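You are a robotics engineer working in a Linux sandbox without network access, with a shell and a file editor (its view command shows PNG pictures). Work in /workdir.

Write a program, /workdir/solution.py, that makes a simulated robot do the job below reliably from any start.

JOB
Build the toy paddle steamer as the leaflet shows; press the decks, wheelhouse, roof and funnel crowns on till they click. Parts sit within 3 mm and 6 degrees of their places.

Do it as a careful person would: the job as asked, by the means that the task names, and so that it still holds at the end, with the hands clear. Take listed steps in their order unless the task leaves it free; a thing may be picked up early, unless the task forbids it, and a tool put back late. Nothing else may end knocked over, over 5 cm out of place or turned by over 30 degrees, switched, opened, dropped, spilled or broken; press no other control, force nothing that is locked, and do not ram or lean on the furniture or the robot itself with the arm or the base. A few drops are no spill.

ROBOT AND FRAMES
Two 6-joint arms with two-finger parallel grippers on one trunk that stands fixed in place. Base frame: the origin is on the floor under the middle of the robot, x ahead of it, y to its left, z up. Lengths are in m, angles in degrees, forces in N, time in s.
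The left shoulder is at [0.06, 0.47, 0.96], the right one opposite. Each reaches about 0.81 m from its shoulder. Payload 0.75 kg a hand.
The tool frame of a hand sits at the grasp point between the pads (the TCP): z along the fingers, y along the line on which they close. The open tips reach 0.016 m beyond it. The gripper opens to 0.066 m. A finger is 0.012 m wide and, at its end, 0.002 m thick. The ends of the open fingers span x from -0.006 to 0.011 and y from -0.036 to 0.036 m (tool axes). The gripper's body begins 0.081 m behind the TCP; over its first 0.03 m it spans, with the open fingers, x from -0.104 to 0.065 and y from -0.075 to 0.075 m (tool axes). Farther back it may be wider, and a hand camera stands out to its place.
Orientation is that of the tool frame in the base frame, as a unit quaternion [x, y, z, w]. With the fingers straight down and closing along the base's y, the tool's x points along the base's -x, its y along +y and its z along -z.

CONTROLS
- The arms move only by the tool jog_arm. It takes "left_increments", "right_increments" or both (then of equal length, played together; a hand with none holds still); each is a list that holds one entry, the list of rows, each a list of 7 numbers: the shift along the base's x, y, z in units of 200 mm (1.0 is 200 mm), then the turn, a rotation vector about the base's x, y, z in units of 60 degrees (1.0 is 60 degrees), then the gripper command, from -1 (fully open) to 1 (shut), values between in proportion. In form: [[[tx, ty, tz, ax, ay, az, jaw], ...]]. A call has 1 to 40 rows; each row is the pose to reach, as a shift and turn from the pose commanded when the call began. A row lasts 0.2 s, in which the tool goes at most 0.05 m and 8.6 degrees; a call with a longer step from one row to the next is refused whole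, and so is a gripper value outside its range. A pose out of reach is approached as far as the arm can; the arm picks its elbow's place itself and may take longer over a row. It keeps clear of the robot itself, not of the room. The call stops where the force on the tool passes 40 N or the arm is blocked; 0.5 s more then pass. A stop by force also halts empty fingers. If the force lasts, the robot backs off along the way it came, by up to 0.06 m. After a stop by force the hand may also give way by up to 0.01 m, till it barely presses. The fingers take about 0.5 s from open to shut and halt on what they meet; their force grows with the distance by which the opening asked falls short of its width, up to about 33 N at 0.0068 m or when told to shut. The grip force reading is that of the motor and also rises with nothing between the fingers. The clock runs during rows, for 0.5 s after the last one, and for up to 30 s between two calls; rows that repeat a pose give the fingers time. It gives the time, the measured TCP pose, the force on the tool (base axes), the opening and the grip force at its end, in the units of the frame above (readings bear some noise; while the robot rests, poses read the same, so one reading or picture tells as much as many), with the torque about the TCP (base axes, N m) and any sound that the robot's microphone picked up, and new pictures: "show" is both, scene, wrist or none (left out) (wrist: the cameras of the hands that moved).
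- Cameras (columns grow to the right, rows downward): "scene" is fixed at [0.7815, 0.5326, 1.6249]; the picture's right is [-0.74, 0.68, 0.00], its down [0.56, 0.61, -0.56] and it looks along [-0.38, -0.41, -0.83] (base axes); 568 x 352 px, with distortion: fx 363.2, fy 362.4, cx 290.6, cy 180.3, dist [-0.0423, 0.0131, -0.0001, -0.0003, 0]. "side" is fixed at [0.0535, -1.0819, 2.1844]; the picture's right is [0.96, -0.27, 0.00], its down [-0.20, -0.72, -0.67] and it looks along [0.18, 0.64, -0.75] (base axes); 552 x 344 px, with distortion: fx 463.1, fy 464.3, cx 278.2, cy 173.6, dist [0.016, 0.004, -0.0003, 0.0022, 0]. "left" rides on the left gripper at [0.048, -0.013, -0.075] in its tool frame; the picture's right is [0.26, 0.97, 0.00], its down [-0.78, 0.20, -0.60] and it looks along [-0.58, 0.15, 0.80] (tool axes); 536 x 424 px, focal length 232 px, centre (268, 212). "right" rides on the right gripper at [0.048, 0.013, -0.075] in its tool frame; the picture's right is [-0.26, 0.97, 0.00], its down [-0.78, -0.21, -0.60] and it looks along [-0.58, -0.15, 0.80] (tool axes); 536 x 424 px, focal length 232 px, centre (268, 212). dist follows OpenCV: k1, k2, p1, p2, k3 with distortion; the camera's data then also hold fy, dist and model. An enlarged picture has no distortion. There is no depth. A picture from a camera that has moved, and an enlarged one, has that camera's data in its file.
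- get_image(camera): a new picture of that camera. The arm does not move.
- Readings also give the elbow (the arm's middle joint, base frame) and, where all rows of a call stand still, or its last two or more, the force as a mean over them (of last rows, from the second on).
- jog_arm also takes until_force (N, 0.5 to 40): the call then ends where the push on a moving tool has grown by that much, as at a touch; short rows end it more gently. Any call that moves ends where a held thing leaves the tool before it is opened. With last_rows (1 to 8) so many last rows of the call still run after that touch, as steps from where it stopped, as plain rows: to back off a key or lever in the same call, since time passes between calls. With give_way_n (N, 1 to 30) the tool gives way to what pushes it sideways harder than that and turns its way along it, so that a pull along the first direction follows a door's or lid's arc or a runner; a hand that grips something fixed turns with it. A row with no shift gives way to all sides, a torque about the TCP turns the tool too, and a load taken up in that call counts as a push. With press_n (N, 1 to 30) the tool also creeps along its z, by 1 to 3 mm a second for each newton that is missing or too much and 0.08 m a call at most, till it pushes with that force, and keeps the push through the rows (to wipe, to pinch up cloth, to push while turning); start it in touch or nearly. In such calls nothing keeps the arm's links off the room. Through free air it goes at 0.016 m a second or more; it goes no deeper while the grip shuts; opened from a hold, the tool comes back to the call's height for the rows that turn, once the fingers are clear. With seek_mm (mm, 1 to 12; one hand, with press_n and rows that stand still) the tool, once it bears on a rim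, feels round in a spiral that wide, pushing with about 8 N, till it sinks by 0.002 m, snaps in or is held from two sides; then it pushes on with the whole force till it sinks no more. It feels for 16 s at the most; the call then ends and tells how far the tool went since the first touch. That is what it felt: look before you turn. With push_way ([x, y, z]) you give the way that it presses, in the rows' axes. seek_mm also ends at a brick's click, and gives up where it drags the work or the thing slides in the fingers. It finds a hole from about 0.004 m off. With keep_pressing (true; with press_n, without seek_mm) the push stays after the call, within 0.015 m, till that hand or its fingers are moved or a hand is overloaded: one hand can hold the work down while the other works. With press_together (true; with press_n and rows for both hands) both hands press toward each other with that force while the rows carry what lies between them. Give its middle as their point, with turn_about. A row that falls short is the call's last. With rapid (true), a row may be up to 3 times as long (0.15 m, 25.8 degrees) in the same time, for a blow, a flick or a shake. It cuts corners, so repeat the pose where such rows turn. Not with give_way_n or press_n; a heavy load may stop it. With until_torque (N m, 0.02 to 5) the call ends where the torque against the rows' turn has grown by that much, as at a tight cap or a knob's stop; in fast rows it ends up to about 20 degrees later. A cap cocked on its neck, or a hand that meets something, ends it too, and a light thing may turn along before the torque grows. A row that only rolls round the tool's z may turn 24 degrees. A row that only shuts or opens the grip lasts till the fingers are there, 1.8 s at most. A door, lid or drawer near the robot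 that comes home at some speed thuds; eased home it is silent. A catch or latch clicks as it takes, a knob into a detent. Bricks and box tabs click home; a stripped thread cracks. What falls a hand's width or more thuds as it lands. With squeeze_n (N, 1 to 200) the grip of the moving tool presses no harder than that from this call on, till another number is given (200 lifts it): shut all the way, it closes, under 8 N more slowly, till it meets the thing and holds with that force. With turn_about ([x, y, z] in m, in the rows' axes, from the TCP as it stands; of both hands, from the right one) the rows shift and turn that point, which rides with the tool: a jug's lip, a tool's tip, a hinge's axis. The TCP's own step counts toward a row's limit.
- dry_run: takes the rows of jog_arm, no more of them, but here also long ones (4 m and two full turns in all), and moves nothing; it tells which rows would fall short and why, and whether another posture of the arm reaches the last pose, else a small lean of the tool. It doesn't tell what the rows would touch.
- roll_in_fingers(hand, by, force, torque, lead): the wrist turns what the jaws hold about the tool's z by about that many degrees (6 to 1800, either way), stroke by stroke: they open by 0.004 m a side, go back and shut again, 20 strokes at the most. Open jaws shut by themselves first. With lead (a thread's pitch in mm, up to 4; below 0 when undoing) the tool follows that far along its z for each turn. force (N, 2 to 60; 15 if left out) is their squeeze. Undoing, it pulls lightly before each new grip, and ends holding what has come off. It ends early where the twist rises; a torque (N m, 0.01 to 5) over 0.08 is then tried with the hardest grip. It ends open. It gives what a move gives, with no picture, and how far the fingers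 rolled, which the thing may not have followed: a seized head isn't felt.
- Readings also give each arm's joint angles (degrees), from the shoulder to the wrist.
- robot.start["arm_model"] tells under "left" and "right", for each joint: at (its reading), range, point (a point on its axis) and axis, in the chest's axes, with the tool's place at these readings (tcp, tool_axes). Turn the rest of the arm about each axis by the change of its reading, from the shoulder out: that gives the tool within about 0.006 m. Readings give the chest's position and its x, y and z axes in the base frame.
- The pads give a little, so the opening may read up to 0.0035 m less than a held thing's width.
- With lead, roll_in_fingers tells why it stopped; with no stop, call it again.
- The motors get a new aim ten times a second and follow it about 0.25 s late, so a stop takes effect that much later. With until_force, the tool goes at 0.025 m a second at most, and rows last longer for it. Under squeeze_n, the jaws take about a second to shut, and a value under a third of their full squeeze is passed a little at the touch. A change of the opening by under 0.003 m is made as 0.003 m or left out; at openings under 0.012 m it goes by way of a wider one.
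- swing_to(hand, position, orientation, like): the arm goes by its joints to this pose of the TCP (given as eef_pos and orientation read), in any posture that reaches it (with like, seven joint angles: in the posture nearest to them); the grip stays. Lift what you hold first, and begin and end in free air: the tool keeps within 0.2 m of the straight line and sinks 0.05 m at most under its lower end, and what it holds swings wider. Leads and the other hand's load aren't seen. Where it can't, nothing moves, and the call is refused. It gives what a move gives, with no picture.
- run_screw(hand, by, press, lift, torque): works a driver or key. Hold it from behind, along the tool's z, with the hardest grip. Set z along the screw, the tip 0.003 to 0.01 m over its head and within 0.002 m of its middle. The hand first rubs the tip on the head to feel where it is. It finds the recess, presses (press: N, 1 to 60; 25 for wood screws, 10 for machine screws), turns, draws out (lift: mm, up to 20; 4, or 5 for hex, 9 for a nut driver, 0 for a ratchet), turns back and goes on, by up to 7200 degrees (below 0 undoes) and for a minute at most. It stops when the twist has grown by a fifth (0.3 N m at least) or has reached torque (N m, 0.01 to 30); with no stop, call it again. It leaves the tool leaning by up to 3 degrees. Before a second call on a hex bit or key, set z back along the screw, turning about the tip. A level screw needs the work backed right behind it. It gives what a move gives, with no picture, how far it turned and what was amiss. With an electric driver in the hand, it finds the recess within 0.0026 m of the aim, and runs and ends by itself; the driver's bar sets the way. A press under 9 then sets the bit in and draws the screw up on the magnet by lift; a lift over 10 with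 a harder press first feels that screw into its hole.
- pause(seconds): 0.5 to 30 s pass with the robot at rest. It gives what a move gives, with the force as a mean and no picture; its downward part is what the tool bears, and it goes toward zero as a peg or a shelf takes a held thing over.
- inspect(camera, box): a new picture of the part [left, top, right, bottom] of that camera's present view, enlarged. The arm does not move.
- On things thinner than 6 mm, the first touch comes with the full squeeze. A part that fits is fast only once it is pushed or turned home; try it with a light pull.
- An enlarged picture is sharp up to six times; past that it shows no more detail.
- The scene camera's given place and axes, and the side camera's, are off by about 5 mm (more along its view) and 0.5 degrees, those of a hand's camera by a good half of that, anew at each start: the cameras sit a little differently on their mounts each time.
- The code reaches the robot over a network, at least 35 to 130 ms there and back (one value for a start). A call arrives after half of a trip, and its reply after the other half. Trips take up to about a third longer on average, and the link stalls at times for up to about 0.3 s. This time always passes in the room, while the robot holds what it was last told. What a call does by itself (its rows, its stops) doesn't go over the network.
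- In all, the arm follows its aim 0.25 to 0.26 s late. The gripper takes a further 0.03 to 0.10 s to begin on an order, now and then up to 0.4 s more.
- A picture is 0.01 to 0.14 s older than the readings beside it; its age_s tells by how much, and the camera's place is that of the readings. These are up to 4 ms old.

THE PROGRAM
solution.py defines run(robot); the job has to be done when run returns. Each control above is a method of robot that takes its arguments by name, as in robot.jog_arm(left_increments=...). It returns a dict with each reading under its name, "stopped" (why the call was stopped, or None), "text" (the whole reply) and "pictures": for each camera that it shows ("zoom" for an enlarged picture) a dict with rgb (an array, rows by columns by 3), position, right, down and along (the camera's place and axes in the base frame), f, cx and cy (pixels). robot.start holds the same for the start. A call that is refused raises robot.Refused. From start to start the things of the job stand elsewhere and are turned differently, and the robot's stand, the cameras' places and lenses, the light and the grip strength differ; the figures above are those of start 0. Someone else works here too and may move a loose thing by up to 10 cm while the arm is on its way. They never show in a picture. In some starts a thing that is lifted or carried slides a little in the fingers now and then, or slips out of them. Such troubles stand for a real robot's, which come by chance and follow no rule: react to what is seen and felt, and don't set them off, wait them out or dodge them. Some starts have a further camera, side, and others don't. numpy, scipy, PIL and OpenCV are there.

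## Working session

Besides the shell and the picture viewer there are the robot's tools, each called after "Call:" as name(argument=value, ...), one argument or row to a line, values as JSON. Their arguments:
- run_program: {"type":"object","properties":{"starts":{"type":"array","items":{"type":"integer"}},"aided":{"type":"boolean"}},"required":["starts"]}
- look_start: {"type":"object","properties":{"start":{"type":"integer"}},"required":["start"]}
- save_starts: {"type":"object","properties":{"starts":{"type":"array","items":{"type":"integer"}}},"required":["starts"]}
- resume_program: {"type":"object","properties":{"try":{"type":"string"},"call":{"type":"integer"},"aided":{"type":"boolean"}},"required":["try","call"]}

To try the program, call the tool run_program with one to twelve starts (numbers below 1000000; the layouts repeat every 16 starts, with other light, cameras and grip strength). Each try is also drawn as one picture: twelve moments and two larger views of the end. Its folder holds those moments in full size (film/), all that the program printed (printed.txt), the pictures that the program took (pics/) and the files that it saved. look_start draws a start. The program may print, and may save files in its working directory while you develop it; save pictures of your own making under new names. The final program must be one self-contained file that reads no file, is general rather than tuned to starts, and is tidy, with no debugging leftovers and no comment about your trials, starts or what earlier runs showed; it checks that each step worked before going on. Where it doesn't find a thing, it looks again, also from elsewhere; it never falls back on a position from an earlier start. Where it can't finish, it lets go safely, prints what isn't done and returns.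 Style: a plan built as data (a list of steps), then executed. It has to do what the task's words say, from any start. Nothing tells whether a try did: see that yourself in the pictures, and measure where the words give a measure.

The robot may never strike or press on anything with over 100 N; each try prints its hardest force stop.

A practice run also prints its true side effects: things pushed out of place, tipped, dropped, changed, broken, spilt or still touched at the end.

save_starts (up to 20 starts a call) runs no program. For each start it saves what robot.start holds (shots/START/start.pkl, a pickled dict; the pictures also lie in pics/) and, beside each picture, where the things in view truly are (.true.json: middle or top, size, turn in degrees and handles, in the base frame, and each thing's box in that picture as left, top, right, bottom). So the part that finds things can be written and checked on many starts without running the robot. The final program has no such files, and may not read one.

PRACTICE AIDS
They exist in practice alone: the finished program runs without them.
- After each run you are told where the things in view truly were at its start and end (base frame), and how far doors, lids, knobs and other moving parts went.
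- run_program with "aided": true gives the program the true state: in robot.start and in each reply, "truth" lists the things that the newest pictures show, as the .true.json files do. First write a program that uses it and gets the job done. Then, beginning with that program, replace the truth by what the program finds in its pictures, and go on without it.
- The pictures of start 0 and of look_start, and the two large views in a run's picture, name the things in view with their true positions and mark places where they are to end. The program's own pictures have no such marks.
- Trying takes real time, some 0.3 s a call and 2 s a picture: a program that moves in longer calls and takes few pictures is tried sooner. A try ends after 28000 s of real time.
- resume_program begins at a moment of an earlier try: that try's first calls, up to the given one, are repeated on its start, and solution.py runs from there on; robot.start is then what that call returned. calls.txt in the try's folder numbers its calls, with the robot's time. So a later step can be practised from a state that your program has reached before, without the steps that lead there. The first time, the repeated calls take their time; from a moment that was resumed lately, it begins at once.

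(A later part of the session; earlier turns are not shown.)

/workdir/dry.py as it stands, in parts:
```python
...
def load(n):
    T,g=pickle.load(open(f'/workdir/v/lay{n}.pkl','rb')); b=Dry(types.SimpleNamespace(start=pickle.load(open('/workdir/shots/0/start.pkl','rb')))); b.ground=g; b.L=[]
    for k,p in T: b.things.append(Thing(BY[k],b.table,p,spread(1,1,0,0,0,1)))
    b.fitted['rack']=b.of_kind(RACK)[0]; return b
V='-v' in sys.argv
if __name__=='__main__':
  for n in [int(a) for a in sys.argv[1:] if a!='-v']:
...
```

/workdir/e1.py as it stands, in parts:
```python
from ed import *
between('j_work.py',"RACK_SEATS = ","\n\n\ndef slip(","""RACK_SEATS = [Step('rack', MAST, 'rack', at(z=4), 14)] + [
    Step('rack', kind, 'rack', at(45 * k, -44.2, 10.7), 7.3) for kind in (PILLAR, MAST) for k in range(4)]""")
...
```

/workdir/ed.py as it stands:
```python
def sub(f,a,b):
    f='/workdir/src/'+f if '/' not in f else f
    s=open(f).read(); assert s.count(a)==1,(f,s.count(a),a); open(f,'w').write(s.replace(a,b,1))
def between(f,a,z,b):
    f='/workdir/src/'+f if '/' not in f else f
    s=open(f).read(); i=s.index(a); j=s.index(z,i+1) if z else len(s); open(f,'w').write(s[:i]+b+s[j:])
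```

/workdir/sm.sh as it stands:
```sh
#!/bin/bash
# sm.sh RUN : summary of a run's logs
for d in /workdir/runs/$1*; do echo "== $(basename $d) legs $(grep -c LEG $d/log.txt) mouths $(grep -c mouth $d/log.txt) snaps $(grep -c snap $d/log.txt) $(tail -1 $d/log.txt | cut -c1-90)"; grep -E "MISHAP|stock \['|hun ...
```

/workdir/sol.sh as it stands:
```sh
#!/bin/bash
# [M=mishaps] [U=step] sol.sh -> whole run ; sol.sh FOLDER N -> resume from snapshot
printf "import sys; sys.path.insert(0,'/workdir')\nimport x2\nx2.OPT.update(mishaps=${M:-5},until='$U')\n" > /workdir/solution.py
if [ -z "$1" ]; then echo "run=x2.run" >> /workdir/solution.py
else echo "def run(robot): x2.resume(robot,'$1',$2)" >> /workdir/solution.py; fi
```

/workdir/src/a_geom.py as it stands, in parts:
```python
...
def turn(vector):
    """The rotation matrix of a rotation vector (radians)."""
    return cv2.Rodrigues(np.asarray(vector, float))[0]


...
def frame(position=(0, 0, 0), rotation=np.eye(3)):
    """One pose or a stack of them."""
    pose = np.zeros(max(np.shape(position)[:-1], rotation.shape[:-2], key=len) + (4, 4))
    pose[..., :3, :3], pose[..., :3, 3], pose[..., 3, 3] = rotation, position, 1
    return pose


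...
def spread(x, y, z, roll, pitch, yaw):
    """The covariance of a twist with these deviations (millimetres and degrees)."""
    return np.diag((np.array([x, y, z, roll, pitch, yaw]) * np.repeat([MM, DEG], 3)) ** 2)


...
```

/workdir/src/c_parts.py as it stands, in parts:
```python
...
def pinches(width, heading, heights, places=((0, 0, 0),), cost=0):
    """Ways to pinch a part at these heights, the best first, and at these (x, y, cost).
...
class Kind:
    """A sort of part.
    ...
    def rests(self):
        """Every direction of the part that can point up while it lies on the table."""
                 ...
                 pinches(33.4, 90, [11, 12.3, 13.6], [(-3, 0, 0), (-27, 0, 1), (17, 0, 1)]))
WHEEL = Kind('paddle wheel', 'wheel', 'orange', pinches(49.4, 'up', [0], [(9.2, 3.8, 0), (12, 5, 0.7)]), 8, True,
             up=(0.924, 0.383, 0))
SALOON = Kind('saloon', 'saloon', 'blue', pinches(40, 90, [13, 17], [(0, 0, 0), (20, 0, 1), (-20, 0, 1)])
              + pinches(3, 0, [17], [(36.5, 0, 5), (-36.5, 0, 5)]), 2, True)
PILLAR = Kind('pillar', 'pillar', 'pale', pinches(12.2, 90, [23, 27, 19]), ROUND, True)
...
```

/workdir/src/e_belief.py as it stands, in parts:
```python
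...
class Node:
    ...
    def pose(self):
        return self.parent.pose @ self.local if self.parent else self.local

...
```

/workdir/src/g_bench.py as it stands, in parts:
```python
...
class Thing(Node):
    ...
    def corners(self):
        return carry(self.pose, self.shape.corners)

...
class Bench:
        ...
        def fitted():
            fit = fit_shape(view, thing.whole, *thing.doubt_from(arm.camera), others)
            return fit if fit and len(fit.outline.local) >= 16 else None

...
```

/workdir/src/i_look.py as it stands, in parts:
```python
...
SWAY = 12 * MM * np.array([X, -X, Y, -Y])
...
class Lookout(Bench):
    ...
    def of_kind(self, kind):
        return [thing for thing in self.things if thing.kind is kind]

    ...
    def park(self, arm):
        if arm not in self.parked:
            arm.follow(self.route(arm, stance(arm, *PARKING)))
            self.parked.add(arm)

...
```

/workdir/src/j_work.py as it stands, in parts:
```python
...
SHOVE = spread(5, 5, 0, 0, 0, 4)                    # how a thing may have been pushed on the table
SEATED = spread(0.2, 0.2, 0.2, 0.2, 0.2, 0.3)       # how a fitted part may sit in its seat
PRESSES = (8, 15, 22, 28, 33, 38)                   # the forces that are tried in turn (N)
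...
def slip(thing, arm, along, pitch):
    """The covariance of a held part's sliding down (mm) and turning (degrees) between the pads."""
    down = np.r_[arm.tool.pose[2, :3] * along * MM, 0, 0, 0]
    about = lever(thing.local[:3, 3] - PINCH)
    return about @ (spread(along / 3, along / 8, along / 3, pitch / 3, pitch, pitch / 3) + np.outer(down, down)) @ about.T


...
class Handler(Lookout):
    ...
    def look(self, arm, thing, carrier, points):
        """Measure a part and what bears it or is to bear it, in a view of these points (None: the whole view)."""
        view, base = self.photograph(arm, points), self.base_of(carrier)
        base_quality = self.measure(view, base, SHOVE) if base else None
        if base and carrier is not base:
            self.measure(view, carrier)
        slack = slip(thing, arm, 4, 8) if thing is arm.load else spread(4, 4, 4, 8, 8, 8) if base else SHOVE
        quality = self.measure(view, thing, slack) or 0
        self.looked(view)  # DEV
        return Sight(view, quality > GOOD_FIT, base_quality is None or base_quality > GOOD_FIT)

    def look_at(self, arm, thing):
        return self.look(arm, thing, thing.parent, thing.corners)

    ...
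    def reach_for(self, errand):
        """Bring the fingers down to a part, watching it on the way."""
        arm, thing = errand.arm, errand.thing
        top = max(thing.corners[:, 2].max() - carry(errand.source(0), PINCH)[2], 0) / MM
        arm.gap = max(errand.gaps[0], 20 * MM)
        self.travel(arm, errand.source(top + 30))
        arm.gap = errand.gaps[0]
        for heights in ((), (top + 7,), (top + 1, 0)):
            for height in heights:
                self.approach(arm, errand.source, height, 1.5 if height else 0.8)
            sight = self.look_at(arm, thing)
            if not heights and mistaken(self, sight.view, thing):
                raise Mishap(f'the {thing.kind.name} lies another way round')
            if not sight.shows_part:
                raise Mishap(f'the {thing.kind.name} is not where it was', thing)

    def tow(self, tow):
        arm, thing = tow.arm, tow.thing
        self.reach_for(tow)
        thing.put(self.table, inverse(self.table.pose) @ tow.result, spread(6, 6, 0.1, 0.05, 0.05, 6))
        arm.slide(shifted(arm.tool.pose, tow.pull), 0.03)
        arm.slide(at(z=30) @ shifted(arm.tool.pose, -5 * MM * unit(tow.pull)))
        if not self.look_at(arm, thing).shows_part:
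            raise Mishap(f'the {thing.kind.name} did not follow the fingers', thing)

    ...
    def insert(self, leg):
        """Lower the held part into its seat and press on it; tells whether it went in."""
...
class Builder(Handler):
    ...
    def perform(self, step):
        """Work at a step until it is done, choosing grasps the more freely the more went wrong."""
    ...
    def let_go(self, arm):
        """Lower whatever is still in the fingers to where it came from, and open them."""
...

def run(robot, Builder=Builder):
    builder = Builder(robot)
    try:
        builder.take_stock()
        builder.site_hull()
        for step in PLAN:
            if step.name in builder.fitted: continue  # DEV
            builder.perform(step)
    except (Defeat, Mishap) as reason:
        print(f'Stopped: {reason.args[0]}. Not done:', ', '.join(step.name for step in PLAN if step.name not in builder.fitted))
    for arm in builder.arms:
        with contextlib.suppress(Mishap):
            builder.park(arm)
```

View /workdir/v/a.png

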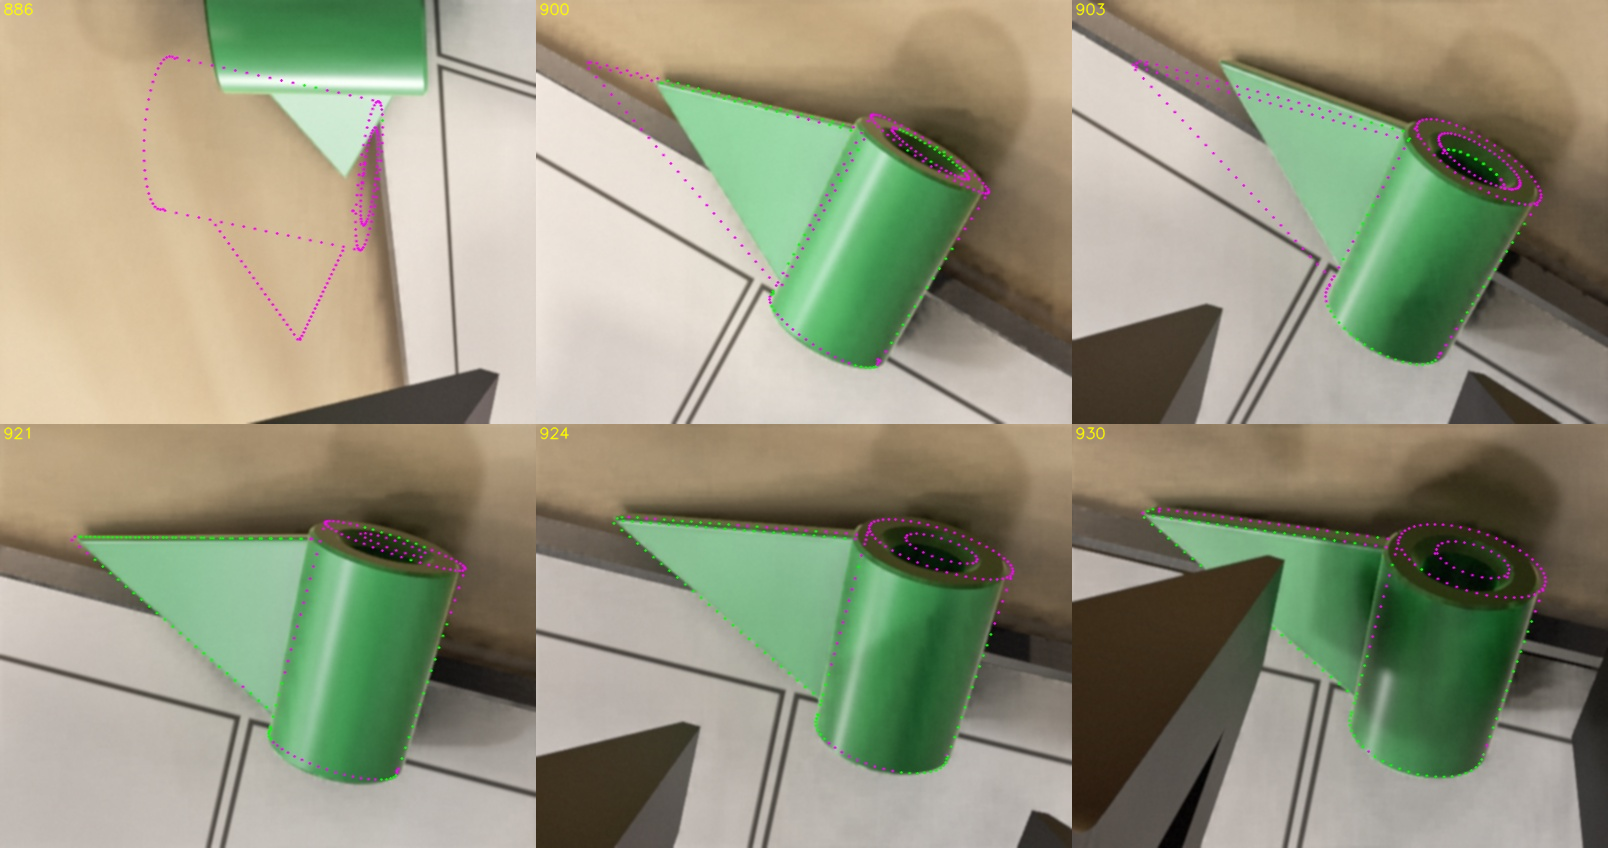

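```bash
cd /workdir && cat > /tmp/e.py <<'EOF'
import sys; sys.path.insert(0,'/workdir')
from ed import *
sub('j_work.py',"SEATED = ","TUMBLE = spread(4, 4, 4, 8, 8, 8)                   # and how, if it doesn't stand flat on it\nSEATED = ")
sub('j_work.py',"""        slack = slip(thing, arm, 4, 8) if thing is arm.load else spread(4, 4, 4, 8, 8, 8) if base else SHOVE
""","""        flat = not base and abs(thing.pose[2, 2]) > math.cos(3 * DEG)
        slack = slip(thing, arm, 4, 8) if thing is arm.load else SHOVE if flat else TUMBLE
""")
sub('j_work.py','''    def look_at(self, arm, thing):
        return self.look(arm, thing, thing.parent, thing.corners)''','''    def look_at(self, arm, thing, widely=False):
        return self.look(arm, thing, thing.parent, np.vstack(thing.corners + SWAY[:, None] * widely))''')
sub('j_work.py',"            sight = self.look_at(arm, thing)\n            if not heights","            sight = self.look_at(arm, thing, widely=not heights)\n            if not heights")
sub('j_work.py',"        if not self.look_at(arm, thing).shows_part:","        if not self.look_at(arm, thing, widely=True).shows_part:")
sub('j_work.py',"""    for arm in builder.arms:
        with contextlib.suppress(Mishap):
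            builder.park(arm)""","""    finally:
        builder.retire()""")
sub('j_work.py',"""

def run(robot""",'''
    def retire(self):
        """Put down what is still held and take both hands clear."""
        for arm in self.arms:
            with contextlib.suppress(Mishap):
                if arm.load:
                    self.let_go(arm)
                self.park(arm)


def run(robot''')
EOF
python /tmp/e.py; cat > t39.py <<'EOF'
"""Can each kind be brought to its seat from each rest?"""
from dry import *
import multiprocessing as mp
def one(kind):
    out=[]
    for up in kind.rests[1:]:
      res=[]
      for yaw in (10,100):
        b=load(7); hull=b.of_kind(HULL)[0]; hull.put(b.table,at(390,-40,0,110),SEATED); b.fitted['hull']=hull; b.site=hull.pose; b.things=[hull,b.fitted['rack']]
        for st in PLAN:
            if st.kind is kind: break
            t=Thing(st.kind,b.fitted[st.onto],st.seat,SEATED); b.things.append(t); b.fitted[st.name]=t
        R=turn(Z*yaw*DEG)@Rotation.align_vectors([Z],[up])[0].as_matrix()
        b.things.append(Thing(kind,b.table,frame((.48,-.2,-(kind.shape.corners@R[2]).min()),R),SEATED))
        try: b.perform(st); res.append('%d legs %.0f'%(len(b.L),b.L[0].cost))
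        except Defeat: res.append('FAIL')
      out.append(f'{np.round(up,1)} {res}')
    print(kind.name,'; '.join(out),flush=True)
if __name__=='__main__': mp.Pool(2).map(eval('lambda i:0') and one_i,range(15)) if 0 else [one(k) for k in list(dict.fromkeys(s.kind for s in PLAN))[int(sys.argv[1])::2]]
EOF
python t39.py 0 > /tmp/d1.txt & python t39.py 1 > /tmp/d2.txt; wait; cat /tmp/d1.txt /tmp/d2.txt
```

```text
motor [ 0.  0. -1.] ['3 legs 41', '3 legs 39']; [ 0. -1. -0.] ['3 legs 42', '2 legs 39']; [-1. -0. -0.] ['3 legs 30', '2 legs 28']
main deck [-0.  0. -1.] ['FAIL', 'FAIL']; [-0. -1.  0.] ['FAIL', 'FAIL']; [-0.  1. -0.] ['FAIL', 'FAIL']; [-1. -0. -0.] ['FAIL', '1 legs 27']; [1. 0. 0.] ['2 legs 25', '2 legs 24']
TOW 11.315895120131758 [-0.01 -0.05 -0.  ] [ 0.02 -0.01 -0.02] 5.999999999999965
TOW 11.236776001334407 [-0.   -0.05 -0.  ] [-0.02 -0.01 -0.03] 5.999999999999965
TOW 11.27772559043418 [-0.02  0.01 -0.  ] [-0.02 -0.01  0.05] 5.999999999999965
TOW 11.255062512300526 [-0.04  0.03 -0.  ] [-0.02 -0.01  0.05] 5.999999999999965
TOW 11.229265101808299 [-0.   -0.02 -0.  ] [ 0.01 -0.01 -0.03] 5.999999999999965
TOW 11.240313993058397 [-0.   -0.03 -0.  ] [-0.01 -0.01 -0.03] 5.999999999999965
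TOW 11.244992100659873 [-0.   -0.02 -0.  ] [ 0.01 -0.01 -0.03] 5.999999999999965
TOW 11.259453107855498 [-0.02  0.01 -0.  ] [ 0.06 -0.01  0.02] 5.999999999999965
TOW 11.243181418922791 [-0.02  0.01 -0.  ] [ 0.06 -0.01  0.02] 5.999999999999965
TOW 11.2495900444754 [-0.02  0.01 -0.  ] [ 0.06 -0.01  0.02] 5.999999999999965
TOW 11.27207790634358 [-0.02  0.01 -0.  ] [ 0.06 -0.01  0.02] 5.999999999999965
TOW 11.335150491227752 [-0.02  0.01 -0.  ] [ 0.07 -0.01  0.02] 5.999999999999965
TOW 11.391460311695075 [-0.   -0.02 -0.  ] [ 0.04 -0.01 -0.03] 5.999999999999965
TOW 11.415148123404851 [-0.02  0.01 -0.  ] [ 0.07 -0.01  0.02] 5.999999999999965
TOW 11.474316029678196 [-0.   -0.02 -0.  ] [ 0.04 -0.01 -0.03] 5.999999999999965
TOW 11.467830859210565 [-0.02  0.01 -0.  ] [ 0.06 -0.01  0.02] 5.999999999999965
TOW 11.547481029271108 [-0.01 -0.05 -0.  ] [ 0.06 -0.01  0.03] 5.999999999999965
TOW 12.009332799477999 [-0.   -0.05 -0.  ] [ 0.07 -0.01  0.03] 12.999999999999996
TOW 11.535627386578552 [-0.01 -0.02 -0.  ] [ 0.03 -0.01  0.05] 5.999999999999965
TOW 11.371879872095219 [-0.01 -0.02 -0.  ] [ 0.04 -0.01  0.05] 6.000000000000026
TOW 11.274814611037817 [-0.02 -0.05 -0.  ] [ 0.05 -0.01  0.05] 5.999999999999965
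TOW 11.245394042012938 [-0.   -0.02 -0.  ] [ 0.02 -0.01  0.06] 6.000000000000026
TOW 11.32238380711254 [-0.02 -0.04 -0.  ] [-0.01 -0.01  0.05] 6.000000000000026
TOW 11.256988106241275 [-0.01 -0.03 -0.  ] [-0.02 -0.01  0.06] 6.000000000000026
TOW 11.23996296100322 [-0.01  0.02 -0.  ] [-0.06 -0.01 -0.  ] 6.000000000000026
TOW 11.251468821509482 [-0.01  0.02 -0.  ] [-0.06 -0.01  0.01] 6.000000000000026
TOW 11.30046077523583 [-0.01 -0.02 -0.  ] [-0.03 -0.01  0.06] 6.000000000000026
TOW 11.285613056243548 [-0.01  0.02 -0.  ] [-0.07 -0.01  0.01] 6.000000000000026
TOW 11.318181952720126 [-0.01  0.01 -0.  ] [-0.06 -0.01  0.  ] 6.000000000000026
TOW 11.398258704198545 [-0.01 -0.02 -0.  ] [-0.03 -0.01  0.06] 6.000000000000026
TOW 11.379505393424504 [-0.01  0.01 -0.  ] [-0.07 -0.01  0.01] 6.000000000000026
TOW 11.42951754524357 [-0.01  0.01 -0.  ] [-0.06 -0.01  0.  ] 6.000000000000026
saloon [-0.  1.  0.] ['FAIL', 'FAIL']; [ 1. -0.  0.] ['1 legs 19', '1 legs 17']
upper deck [ 0.  0. -1.] ['FAIL', 'FAIL']
wheelhouse [ 1. -0.  0.] ['2 legs 32', '1 legs 18']; [ 0. -1. -0.] ['2 legs 20', '1 legs 31']
TOW 5.447561052786204 [-0.03 -0.04 -0.  ] [-0.03  0.02  0.01] 5.999999999999965
TOW 3.4304066956876667 [-0.02 -0.01 -0.  ] [-0.03  0.01  0.01] 5.999999999999965
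TOW 3.4082517701114723 [-0.02 -0.   -0.  ] [-0.03 -0.    0.01] 5.999999999999965
TOW 3.4247745808551437 [-0.02  0.   -0.  ] [-0.03 -0.01  0.01] 5.999999999999965
TOW 3.4733535335625816 [-0.02  0.   -0.  ] [-0.03 -0.01  0.01] 5.999999999999965
TOW 3.538596827075148 [-0.02  0.   -0.  ] [-0.03 -0.01  0.01] 5.999999999999965
TOW 3.6135724747551383 [-0.02  0.   -0.  ] [-0.03 -0.01  0.01] 5.999999999999965
TOW 3.6981202846580863 [-0.02  0.   -0.  ] [-0.03 -0.01  0.01] 5.999999999999965
TOW 3.7847598581254065 [-0.02  0.   -0.  ] [-0.03 -0.01  0.01] 5.999999999999965
TOW 3.6779804038692627 [-0.05  0.02 -0.  ] [-0.03 -0.02  0.01] 5.999999999999965
TOW 4.513796071266524 [ 0.01 -0.02 -0.  ] [0.01 0.04 0.01] 5.999999999999965
TOW 4.0932111795894315 [ 0.01 -0.02 -0.  ] [0.   0.04 0.01] 5.999999999999965
TOW 4.1650703815220105 [ 0.   -0.02 -0.  ] [0.   0.04 0.01] 5.999999999999965
TOW 4.24275688659209 [ 0.   -0.02 -0.  ] [0.   0.04 0.01] 5.999999999999965
TOW 4.327737656961988 [ 0.   -0.02 -0.  ] [-0.    0.04  0.01] 5.999999999999965
TOW 4.420333757455831 [ 0.   -0.02 -0.  ] [-0.    0.04  0.01] 5.999999999999965
TOW 3.541642467400229 [-0.01 -0.05 -0.  ] [-0.03 -0.01  0.01] 5.999999999999965
TOW 3.2514652616134954 [-0.   -0.05 -0.  ] [-0.03 -0.01  0.01] 5.999999999999965
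TOW 3.227307317342065 [-0.   -0.02 -0.  ] [-0.03 -0.01  0.01] 5.999999999999965
TOW 3.2330978724626904 [-0.   -0.02 -0.  ] [-0.03 -0.01  0.01] 5.999999999999965
TOW 3.2510630718039053 [-0.   -0.02 -0.  ] [-0.03 -0.01  0.01] 5.999999999999965
TOW 3.2763427205280373 [-0.   -0.02 -0.  ] [-0.03 -0.01  0.01] 5.999999999999965
TOW 3.3050050487306275 [-0.   -0.02 -0.  ] [-0.03 -0.01  0.01] 5.999999999999965
TOW 3.4782973465340663 [-0.01 -0.02 -0.  ] [-0.03 -0.02  0.01] 5.999999999999965
TOW 3.549607959315371 [-0.02 -0.   -0.  ] [-0.   -0.04  0.01] 5.999999999999965
TOW 3.5985600974626526 [-0.02 -0.   -0.  ] [-0.   -0.04  0.01] 5.999999999999965
TOW 3.533221132161869 [-0.01 -0.02 -0.  ] [-0.03 -0.02  0.01] 5.999999999999965
TOW 3.7922919705426827 [-0.02 -0.   -0.  ] [-0.   -0.04  0.01] 5.999999999999965
TOW 3.9617284349566204 [-0.02 -0.   -0.  ] [-0.   -0.04  0.01] 5.999999999999965
TOW 4.166557851843287 [-0.02 -0.   -0.  ] [-0.   -0.04  0.01] 5.999999999999965
TOW 4.41154327801706 [-0.02 -0.   -0.  ] [-0.   -0.04  0.01] 5.999999999999965
TOW 4.670294061102286 [-0.01  0.02 -0.  ] [ 0.03 -0.02  0.01] 5.999999999999965
roof [ 0. -0. -1.] ['FAIL', 'FAIL']; [0.7 0.  0.7] ['1 legs 13', '1 legs 9']
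life ring [-0.4  0.9 -0. ] ['2 legs 31', '2 legs 35']
ballast [-0.  1.  0.] ['2 legs 39', '3 legs 56']; [ 1. -0.  0.] ['2 legs 31', '2 legs 30']
paddle wheel [0.2 0.4 0.9] ['FAIL', 'FAIL']
pillar [ 0.6 -0.8 -0. ] ['1 legs 31', '1 legs 32']
funnel [0.4 0.9 0. ] ['1 legs 19', '1 legs 43']; [-0.  0. -1.] ['2 legs 34', '2 legs 34']
crown [ 0. -0. -1.] ['2 legs 34', '2 legs 34']; [ 0.6  0.8 -0. ] ['1 legs 18', '1 legs 25']
mast [ 0.4  0.9 -0. ] ['1 legs 29', '2 legs 38']; [-0. -0. -1.] ['2 legs 52', '2 legs 52']
flag [ 0.2 -1.  -0. ] ['2 legs 40', '3 legs 45']
```

```bash
cd /workdir && cat > /tmp/e.py <<'EOF'
import sys; sys.path.insert(0,'/workdir')
from ed import *
sub('c_parts.py',"pinches(3, 0, [17], ","pinches(3, 0, [17, 21], ")
sub('c_parts.py',"""WHEEL = Kind('paddle wheel', 'wheel', 'orange', pinches(49.4, 'up', [0], [(9.2, 3.8, 0), (12, 5, 0.7)]), 8, True,
             up=(0.924, 0.383, 0))""","""WHEEL = Kind('paddle wheel', 'wheel', 'orange',
             pinches(49.4, 'up', [0], [(9.2, 3.8, 0), (12, 5, 0.7)]) + pinches(5.8, None, [30], cost=8),
             8, True, up=(0.924, 0.383, 0))""")
EOF
python /tmp/e.py; sed -i 's/for k in list.*$/for k in (WHEEL,SALOON)]/' t39.py; python t39.py 0 | grep -v TOW; M=6 ./sol.sh
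```

```text
paddle wheel [0.2 0.4 0.9] ['FAIL', 'FAIL']
saloon [-0.  1.  0.] ['2 legs 32', '2 legs 33']; [ 1. -0.  0.] ['1 legs 19', '1 legs 17']
```

Call:
run_program(
  starts=[30,31,26,16,17],
)

```text
start 30: the program ran to its end; ended at 991 s after 848 calls; force stops 0; side effects: none; picture: runs/044_start30/film.png
truly, at the start (base frame, m): boat hull middle [0.557, -0.167, 0.774], turned 76.0 degrees; ballast bar middle [0.431, -0.21, 0.757], turned 13.0 degrees; clockwork motor middle [0.52, 0.051, 0.76], turned -132.0 degrees; paddle wheel middle [0.392, -0.06, 0.773], turned -99.0 degrees; deck pillar middle [0.354, 0.348, 0.77], turned -90.0 degrees; deck pillar middle [0.435, 0.325, 0.77], turned -137.0 degrees; deck pillar middle [0.474, 0.35, 0.77], turned 89.0 degrees; deck pillar middle [0.376, 0.115, 0.77], turned 4.0 degrees; boat funnel middle [0.491, -0.393, 0.772], turned 72.0 degrees; boat funnel middle [0.338, -0.248, 0.772], turned -46.0 degrees; boat saloon middle [0.379, 0.045, 0.763], turned -146.0 degrees; boat mast middle [0.427, 0.296, 0.801], turned -95.0 degrees; boat flag middle [0.581, 0.286, 0.776], turned -36.0 degrees; life ring middle [0.415, 0.166, 0.779], turned -95.0 degrees; main deck middle [0.583, 0.259, 0.758], turned -94.0 degrees; funnel crown middle [0.353, -0.129, 0.756], turned 123.0 degrees
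truly, at the end (base frame, m): boat hull middle [0.38, -0.018, 0.774], turned 129.0 degrees; ballast bar middle [0.359, 0.007, 0.761], turned -51.0 degrees; clockwork motor middle [0.415, -0.061, 0.764], turned -51.0 degrees; paddle wheel middle [0.458, -0.114, 0.777], turned 129.0 degrees; deck pillar middle [0.334, 0.009, 0.799], turned 107.0 degrees; deck pillar middle [0.364, 0.032, 0.799], turned 87.0 degrees; deck pillar middle [0.409, -0.083, 0.799], turned 119.0 degrees; deck pillar middle [0.438, -0.059, 0.799], turned -77.0 degrees; boat funnel middle [0.409, -0.054, 0.841], turned 33.0 degrees; boat funnel middle [0.388, -0.028, 0.841], turned 139.0 degrees; boat saloon middle [0.386, -0.025, 0.799], turned 129.0 degrees; boat mast middle [0.322, 0.054, 0.819], turned 129.0 degrees; boat flag middle [0.33, 0.043, 0.857], turned 130.0 degrees; life ring middle [0.305, 0.074, 0.79], turned -10.0 degrees; main deck middle [0.383, -0.021, 0.786], turned 129.0 degrees; funnel crown middle [0.388, -0.028, 0.863], turned 117.0 degrees

start 31: the program ran to its end; ended at 1087 s after 980 calls; force stops 0; side effects: none; picture: runs/044_start31/film.png
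truly, at the start (base frame, m): boat hull middle [0.509, -0.033, 0.768], turned -88.0 degrees; ballast bar middle [0.39, 0.019, 0.751], turned -171.0 degrees; clockwork motor middle [0.33, 0.081, 0.754], turned 86.0 degrees; paddle wheel middle [0.378, -0.057, 0.768], turned -78.0 degrees; deck pillar middle [0.311, 0.212, 0.764], turned 122.0 degrees; deck pillar middle [0.295, 0.159, 0.764], turned 32.0 degrees; deck pillar middle [0.417, 0.117, 0.764], turned -79.0 degrees; deck pillar middle [0.446, -0.011, 0.764], turned -42.0 degrees; boat funnel middle [0.589, -0.117, 0.766], turned -22.0 degrees; boat funnel middle [0.446, -0.267, 0.766], turned -176.0 degrees; boat saloon middle [0.473, 0.314, 0.757], turned -103.0 degrees; boat mast middle [0.401, 0.3, 0.795], turned -88.0 degrees; boat flag middle [0.481, 0.204, 0.753], turned 174.0 degrees; life ring middle [0.407, 0.17, 0.773], turned -88.0 degrees; main deck middle [0.551, 0.235, 0.753], turned 92.0 degrees; funnel crown middle [0.424, -0.312, 0.751], turned -60.0 degrees
truly, at the end (base frame, m): boat hull middle [0.329, -0.022, 0.768], turned 100.0 degrees; ballast bar middle [0.323, 0.009, 0.755], turned -80.0 degrees; clockwork motor middle [0.338, -0.078, 0.759], turned -81.0 degrees; paddle wheel middle [0.351, -0.144, 0.772], turned -80.0 degrees; deck pillar middle [0.34, 0.029, 0.794], turned -153.0 degrees; deck pillar middle [0.359, -0.087, 0.794], turned 120.0 degrees; deck pillar middle [0.302, 0.023, 0.794], turned -93.0 degrees; deck pillar middle [0.322, -0.094, 0.794], turned 3.0 degrees; boat funnel middle [0.331, -0.035, 0.836], turned 78.0 degrees; boat funnel middle [0.337, -0.069, 0.836], turned 102.0 degrees; boat saloon middle [0.33, -0.032, 0.793], turned -80.0 degrees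; boat mast middle [0.313, 0.068, 0.813], turned -23.0 degrees; boat flag middle [0.316, 0.056, 0.851], turned 101.0 degrees; life ring middle [0.309, 0.094, 0.784], turned 127.0 degrees; main deck middle [0.33, -0.027, 0.781], turned 100.0 degrees; funnel crown middle [0.337, -0.069, 0.857], turned -152.0 degrees

start 26: the program ran to its end; ended at 963 s after 886 calls; force stops 0; side effects: none; picture: runs/044_start26/film.png
truly, at the start (base frame, m): boat hull middle [0.587, -0.136, 0.769], turned -79.0 degrees; ballast bar middle [0.475, -0.046, 0.752], turned -166.0 degrees; clockwork motor middle [0.407, -0.111, 0.755], turned 47.0 degrees; paddle wheel middle [0.455, -0.178, 0.769], turned -93.0 degrees; deck pillar middle [0.427, 0.259, 0.765], turned 56.0 degrees; deck pillar middle [0.438, 0.014, 0.765], turned -2.0 degrees; deck pillar middle [0.531, 0.044, 0.765], turned -171.0 degrees; deck pillar middle [0.421, -0.036, 0.765], turned 102.0 degrees; boat funnel middle [0.533, -0.36, 0.767], turned -170.0 degrees; boat funnel middle [0.459, -0.345, 0.767], turned -142.0 degrees; boat saloon middle [0.541, 0.105, 0.758], turned -96.0 degrees; boat mast middle [0.483, 0.177, 0.796], turned -105.0 degrees; boat flag middle [0.444, 0.17, 0.772], turned -141.0 degrees; life ring middle [0.45, 0.051, 0.774], turned -105.0 degrees; main deck middle [0.638, 0.144, 0.754], turned -93.0 degrees; funnel crown middle [0.439, -0.43, 0.752], turned 11.0 degrees
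truly, at the end (base frame, m): boat hull middle [0.44, -0.091, 0.769], turned 140.0 degrees; ballast bar middle [0.416, -0.07, 0.756], turned 140.0 degrees; clockwork motor middle [0.483, -0.127, 0.76], turned -40.0 degrees; paddle wheel middle [0.535, -0.17, 0.773], turned 140.0 degrees; deck pillar middle [0.391, -0.074, 0.795], turned 116.0 degrees; deck pillar middle [0.481, -0.149, 0.795], turned 57.0 degrees; deck pillar middle [0.415, -0.044, 0.795], turned -178.0 degrees; deck pillar middle [0.505, -0.12, 0.795], turned -9.0 degrees; boat funnel middle [0.45, -0.099, 0.837], turned 172.0 degrees; boat funnel middle [0.476, -0.121, 0.837], turned 110.0 degrees; boat saloon middle [0.448, -0.097, 0.794], turned -40.0 degrees; boat mast middle [0.37, -0.032, 0.814], turned -139.0 degrees; boat flag middle [0.38, -0.04, 0.852], turned 141.0 degrees; life ring middle [0.35, -0.015, 0.785], turned -106.0 degrees; main deck middle [0.444, -0.094, 0.782], turned 140.0 degrees; funnel crown middle [0.45, -0.099, 0.858], turned 116.0 degrees

start 16: the program ran to its end; ended at 1251 s after 1079 calls; force stops 0; side effects: none; picture: runs/044_start16/film.png
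truly, at the start (base frame, m): boat hull middle [0.538, 0.081, 0.758], turned -77.0 degrees; ballast bar middle [0.361, 0.073, 0.741], turned -16.0 degrees; clockwork motor middle [0.51, -0.158, 0.744], turned -48.0 degrees; paddle wheel middle [0.44, -0.033, 0.757], turned -90.0 degrees; deck pillar middle [0.345, 0.429, 0.754], turned 120.0 degrees; deck pillar middle [0.462, 0.254, 0.754], turned 57.0 degrees; deck pillar middle [0.443, 0.111, 0.754], turned -154.0 degrees; deck pillar middle [0.598, 0.236, 0.754], turned 9.0 degrees; boat funnel middle [0.627, -0.248, 0.756], turned 98.0 degrees; boat funnel middle [0.681, -0.279, 0.756], turned 62.0 degrees; boat saloon middle [0.414, 0.438, 0.746], turned 103.0 degrees; boat mast middle [0.362, 0.385, 0.785], turned -76.0 degrees; boat flag middle [0.265, 0.329, 0.743], turned 170.0 degrees; life ring middle [0.393, 0.259, 0.763], turned -76.0 degrees; main deck middle [0.498, 0.397, 0.742], turned -77.0 degrees; funnel crown middle [0.574, -0.352, 0.74], turned -2.0 degrees
truly, at the end (base frame, m): boat hull middle [0.36, 0.067, 0.758], turned 110.0 degrees; ballast bar middle [0.349, 0.097, 0.745], turned -70.0 degrees; clockwork motor middle [0.379, 0.014, 0.748], turned 110.0 degrees; paddle wheel middle [0.402, -0.05, 0.761], turned -70.0 degrees; deck pillar middle [0.325, 0.107, 0.783], turned 137.0 degrees; deck pillar middle [0.365, -0.004, 0.783], turned 92.0 degrees; deck pillar middle [0.401, 0.008, 0.783], turned -159.0 degrees; deck pillar middle [0.361, 0.119, 0.783], turned -75.0 degrees; boat funnel middle [0.376, 0.022, 0.825], turned 147.0 degrees; boat funnel middle [0.364, 0.055, 0.825], turned 151.0 degrees; boat saloon middle [0.363, 0.057, 0.782], turned 110.0 degrees; boat mast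 middle [0.362, 0.385, 0.785], turned -76.0 degrees; boat flag middle [0.265, 0.329, 0.743], turned 170.0 degrees; life ring middle [0.393, 0.259, 0.763], turned -76.0 degrees; main deck middle [0.362, 0.062, 0.77], turned 110.0 degrees; funnel crown middle [0.364, 0.055, 0.847], turned 38.0 degrees
Stopped: dev limit. Not done: roof, mast, life ring, flag

start 17: the program ran to its end; ended at 1000 s after 905 calls; force stops 0; side effects: none; picture: runs/044_start17/film.png
truly, at the start (base frame, m): boat hull middle [0.476, -0.125, 0.771], turned -100.0 degrees; ballast bar middle [0.374, -0.05, 0.754], turned -48.0 degrees; clockwork motor middle [0.318, 0.03, 0.757], turned 87.0 degrees; paddle wheel middle [0.369, -0.126, 0.771], turned -79.0 degrees; deck pillar middle [0.351, -0.051, 0.767], turned -43.0 degrees; deck pillar middle [0.356, 0.303, 0.767], turned -118.0 degrees; deck pillar middle [0.536, 0.265, 0.767], turned -122.0 degrees; deck pillar middle [0.371, 0.054, 0.767], turned -163.0 degrees; boat funnel middle [0.552, -0.094, 0.769], turned -173.0 degrees; boat funnel middle [0.324, -0.476, 0.769], turned 19.0 degrees; boat saloon middle [0.505, 0.191, 0.76], turned -104.0 degrees; boat mast middle [0.442, 0.245, 0.798], turned -100.0 degrees; boat flag middle [0.611, 0.2, 0.764], turned 121.0 degrees; life ring middle [0.421, 0.116, 0.776], turned -100.0 degrees; main deck middle [0.567, 0.148, 0.755], turned -100.0 degrees; funnel crown middle [0.221, -0.465, 0.753], turned -136.0 degrees
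truly, at the end (base frame, m): boat hull middle [0.374, -0.06, 0.771], turned 131.0 degrees; ballast bar middle [0.353, -0.036, 0.758], turned -49.0 degrees; clockwork motor middle [0.41, -0.103, 0.761], turned 131.0 degrees; paddle wheel middle [0.455, -0.155, 0.774], turned -49.0 degrees; deck pillar middle [0.433, -0.1, 0.796], turned -36.0 degrees; deck pillar middle [0.327, -0.035, 0.796], turned -28.0 degrees; deck pillar middle [0.356, -0.01, 0.796], turned -167.0 degrees; boat funnel middle [0.383, -0.07, 0.838], turned 163.0 degrees; boat funnel middle [0.404, -0.096, 0.838], turned -70.0 degrees; boat saloon middle [0.38, -0.068, 0.796], turned 131.0 degrees; boat mast middle [0.314, 0.01, 0.816], turned -47.0 degrees; boat flag middle [0.323, 0.0, 0.854], turned 131.0 degrees; life ring middle [0.297, 0.029, 0.787], turned -168.0 degrees; main deck middle [0.377, -0.064, 0.784], turned 131.0 degrees; funnel crown middle [0.383, -0.07, 0.86], turned -172.0 degrees; funnel crown middle [0.404, -0.096, 0.86], turned 102.0 degrees
```

```bash
cd /workdir && ./sm.sh 044
```

```text
== 044_start16 legs 20 mouths 20 snaps 5 [1078 1238s] MISHAP the roof cannot be reached
[700 800s] MISHAP stopped in row 32 (right hand): the held thing left the tool; the commanded pose is now the measured one
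[722 817s] hunt ['roof']
[746 839s] hunt ['roof']
[763 862s] hunt ['roof']
[787 889s] hunt ['roof']
[787 889s] MISHAP no roof is to be seen
[808 914s] hunt ['roof']
[832 935s] hunt ['roof']
[849 959s] hunt ['roof']
[873 986s] hunt ['roof']
[873 986s] MISHAP no roof is to be seen
[894 1013s] hunt ['roof']
== 044_start17 legs 27 mouths 26 snaps 6 [904 996s] PLACED flag flag [ 0.2 -0.   1. ] [-0.5  0.4 -0.1]
[719 809s] MISHAP stopped in row 14 (right hand): the held thing left the tool; the commanded pose is now the measured one
[740 821s] hunt []
== 044_start26 legs 26 mouths 26 snaps 6 [885 959s] PLACED flag flag [ 1.  -0.1  1.4] [-0.4  0.2  0.6]
== 044_start30 legs 26 mouths 25 snaps 6 [847 987s] PLACED flag flag [0.5 0.3 1.9] [-0.   0.   0.5]
[313 375s] MISHAP the paddle wheel is not where it was
[333 387s] hunt []
== 044_start31 legs 25 mouths 32 snaps 6 [979 1083s] PLACED flag flag [ 0.3 -0.3  0.7] [-0.3  0.2  0.6]
[682 739s] MISHAP the funnel does not go in
[715 773s] hunt []
```

```bash
cd /workdir && cp -r src old/src_ctx9a && wc -l src/* && ls
```

```text
## ctx 6
Servo noise (0.1-0.15 deg per joint per call, ~0.7 mm) is inherent in all modes; fixed play + gain filter. Force reading z<2.5 in free descent. mon.sh logs memory to v/mon.txt. Dev starts 32..47.
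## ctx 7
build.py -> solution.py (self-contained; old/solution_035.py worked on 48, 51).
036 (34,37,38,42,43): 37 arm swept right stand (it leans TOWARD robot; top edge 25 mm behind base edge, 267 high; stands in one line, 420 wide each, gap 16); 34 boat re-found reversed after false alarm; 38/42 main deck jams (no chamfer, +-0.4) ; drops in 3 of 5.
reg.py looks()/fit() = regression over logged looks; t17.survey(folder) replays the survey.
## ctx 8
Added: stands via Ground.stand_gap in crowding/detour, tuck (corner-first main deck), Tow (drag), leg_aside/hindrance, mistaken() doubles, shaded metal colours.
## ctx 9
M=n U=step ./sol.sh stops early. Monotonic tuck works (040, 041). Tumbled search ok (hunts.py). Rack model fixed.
      0 src/__pycache__
     94 src/a_geom.py
    178 src/b_solids.py
    209 src/c_parts.py
    260 src/d_sight.py
    158 src/e_belief.py
    159 src/f_arm.py
    261 src/g2_search.py
    133 src/g_bench.py
    382 src/h_plan.py
      6 src/header.txt
    194 src/i_look.py
    413 src/j_work.py
   2447 totalwc: src/__pycache__: Is a directory
```

```bash
cd /workdir && cat sol.sh sm.sh lg.sh ims.py hunts.py build.py
```

```text
#!/bin/bash
# [M=mishaps] [U=step] sol.sh -> whole run ; sol.sh FOLDER N -> resume from snapshot
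printf "import sys; sys.path.insert(0,'/workdir')\nimport x2\nx2.OPT.update(mishaps=${M:-5},until='$U')\n" > /workdir/solution.py
if [ -z "$1" ]; then echo "run=x2.run" >> /workdir/solution.py
else echo "def run(robot): x2.resume(robot,'$1',$2)" >> /workdir/solution.py; fi
#!/bin/bash
# sm.sh RUN : summary of a run's logs
for d in /workdir/runs/$1*; do echo "== $(basename $d) legs $(grep -c LEG $d/log.txt) mouths $(grep -c mouth $d/log.txt) snaps $(grep -c snap $d/log.txt) $(tail -1 $d/log.txt | cut -c1-90)"; grep -E "MISHAP|stock \['|hunt|GONE|CHECK" $d/log.txt | cut -c1-130 | head -${2:-12}; done
#!/bin/bash
# lg.sh RUN from to [grep -v pattern]
awk -v a=$2 -v b=$3 '{n=substr($1,2)+0; if(n>=a&&n<=b) print}' /workdir/runs/$1*/log.txt | grep -vE "${4:-^$}" | sed -E 's/^\[([0-9]+) [0-9]+s\]/\1/; s/ +/ /g' | cut -c1-150
import sys,glob,cv2; from mont import mont
d=glob.glob(f'/workdir/runs/{sys.argv[1]}*')[-1] if sys.argv[1]!='rp' else '/workdir/rp'; N=sys.argv[2:]
mont([cv2.resize(cv2.imread(f'{d}/o/{n}.jpg'),(536,424),interpolation=cv2.INTER_AREA) for n in N],min(3,len(N)) if len(N)!=4 else 2,'/workdir/v/a.png',1,N)
"""Replay a recorded hunt: load(folder, n) -> builder (astray thing removed), views."""
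from reg import *
from mont import mont
def load(folder,n):
    log=open(f'runs/{folder}/log.txt').read(); end=min(int(m[1]) for m in re.finditer(r'\[(\d+) \d+s\] hunt',log) if int(m[1])>n)
    kind=KIND[[m[2] for m in re.finditer(r'\[(\d+) \d+s\] LEG (?:TOW )?(.*?) (->|left|right)',log) if int(m[1])<n][-1]]
    k=max(int(f[:-4]) for f in os.listdir(f'runs/{folder}/s') if f[0].isdigit() and int(f[:-4])<=n); b=undump2(f'runs/{folder}/s/{k}.pkl'); b.astray=[]
    t=b.way_back.thing; near=t.middle; b.things.remove(t); views=[]; pend=[]
    for i,(name,kw,out) in enumerate(records(f'runs/{folder}/rec.pkl')):
        if i>end: break
        if i<k: continue
        if name=='jog_arm': b.arms['right_increments' in kw].read(out)
        elif i>n:
            pend=[out['pictures'][kw['camera']]] if name=='get_image' else pend+[(kw['box'],out['pictures']['zoom'])]
            if len(pend)==3 and kw['box']==[248,0,516,212]:
                arm=b.arms[kw['camera']=='right']; views.append(View(sharpened(pend[0],pend[1:]),b.wood[arm],arm))
    for a in b.arms: a.load=None
    return b,views,kind
def crops(b,views,t,count=4,P=None):
    ims=[]; P=t.middle if P is None else P
    for v in sorted(views,key=lambda v:length(v.camera[:3,3]-P)):
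        c=v.project(carry(inverse(v.camera),P))
        if not v.shows(c): continue
        r=int(max(2.2*t.shape.radius,.03)*v.focal/length(v.camera[:3,3]-P)); z=100/r
        im=cv2.resize(cv2.getRectSubPix((v.rgb[...,::-1].clip(0,1)*255).astype(np.uint8),(2*r,2*r),tuple(c)),(200,200))
        o=Outline(v,t.shape,inverse(v.camera)@t.pose,v.scene(o for o in b.things if o is not t))
        for p in (o.pixels-c+r)*z: cv2.circle(im,tuple(p.astype(int).tolist()),1,(255,0,255),-1)
        ims.append(im)
    return (ims+[np.zeros((200,200,3),np.uint8)]*count)[:count]
def one(a):
    f,n=a.split(':'); f=os.path.basename(glob.glob(f'runs/{f}')[0]); b,views,kind=load(f,int(n)); N=[]; b.note=lambda *a:N.append(a); t0=time.time()
    b.review(views,.7); t=b.things[-1]
    print(a,kind.name,len(views),'views %.0fs'%(time.time()-t0),'missing' if b.missing else (t.middle.round(3),t.pose[2,:3].round(2)),[(x[3][6:],x[4][:3]) for x in N if x[0]=='adopt' and len(x[4]) and np.mean(x[4][:3])>.55][-3:],[x[1] for x in N if x[0]=='GONE'],flush=True)
    return crops(b,views,t)
if __name__=='__main__':
    import multiprocessing as mp
    mont(sum(mp.Pool(2).map(one,sys.argv[1:]),[]),8,'v/a.png')
"""Concatenate src into a self-contained file."""
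import re,sys
ORDER='a_geom b_solids c_parts d_sight e_belief f_arm g_bench g2_search h_plan i_look j_work'.split()
out=[open('/workdir/src/header.txt').read()]
for f in ORDER:
    L=[l for l in open(f'/workdir/src/{f}.py').read().split('\n') if not re.match(r'from \w+ import \*',l) and '# DEV' not in l]
    out.append('\n'.join(L).strip('\n')+'\n\n\n')
s=''.join(out).rstrip('\n')+'\n'
s=s.replace('def run(robot, Builder=Builder)','def run(robot)')
assert 'note' not in s.replace('denote','') and 'DEV' not in s
open(sys.argv[1] if len(sys.argv)>1 else '/workdir/solution.py','w').write(s)
compile(s,'s','exec'); print(s.count('\n'),'lines; long:',sum(len(l)>120 for l in s.split('\n')))
```

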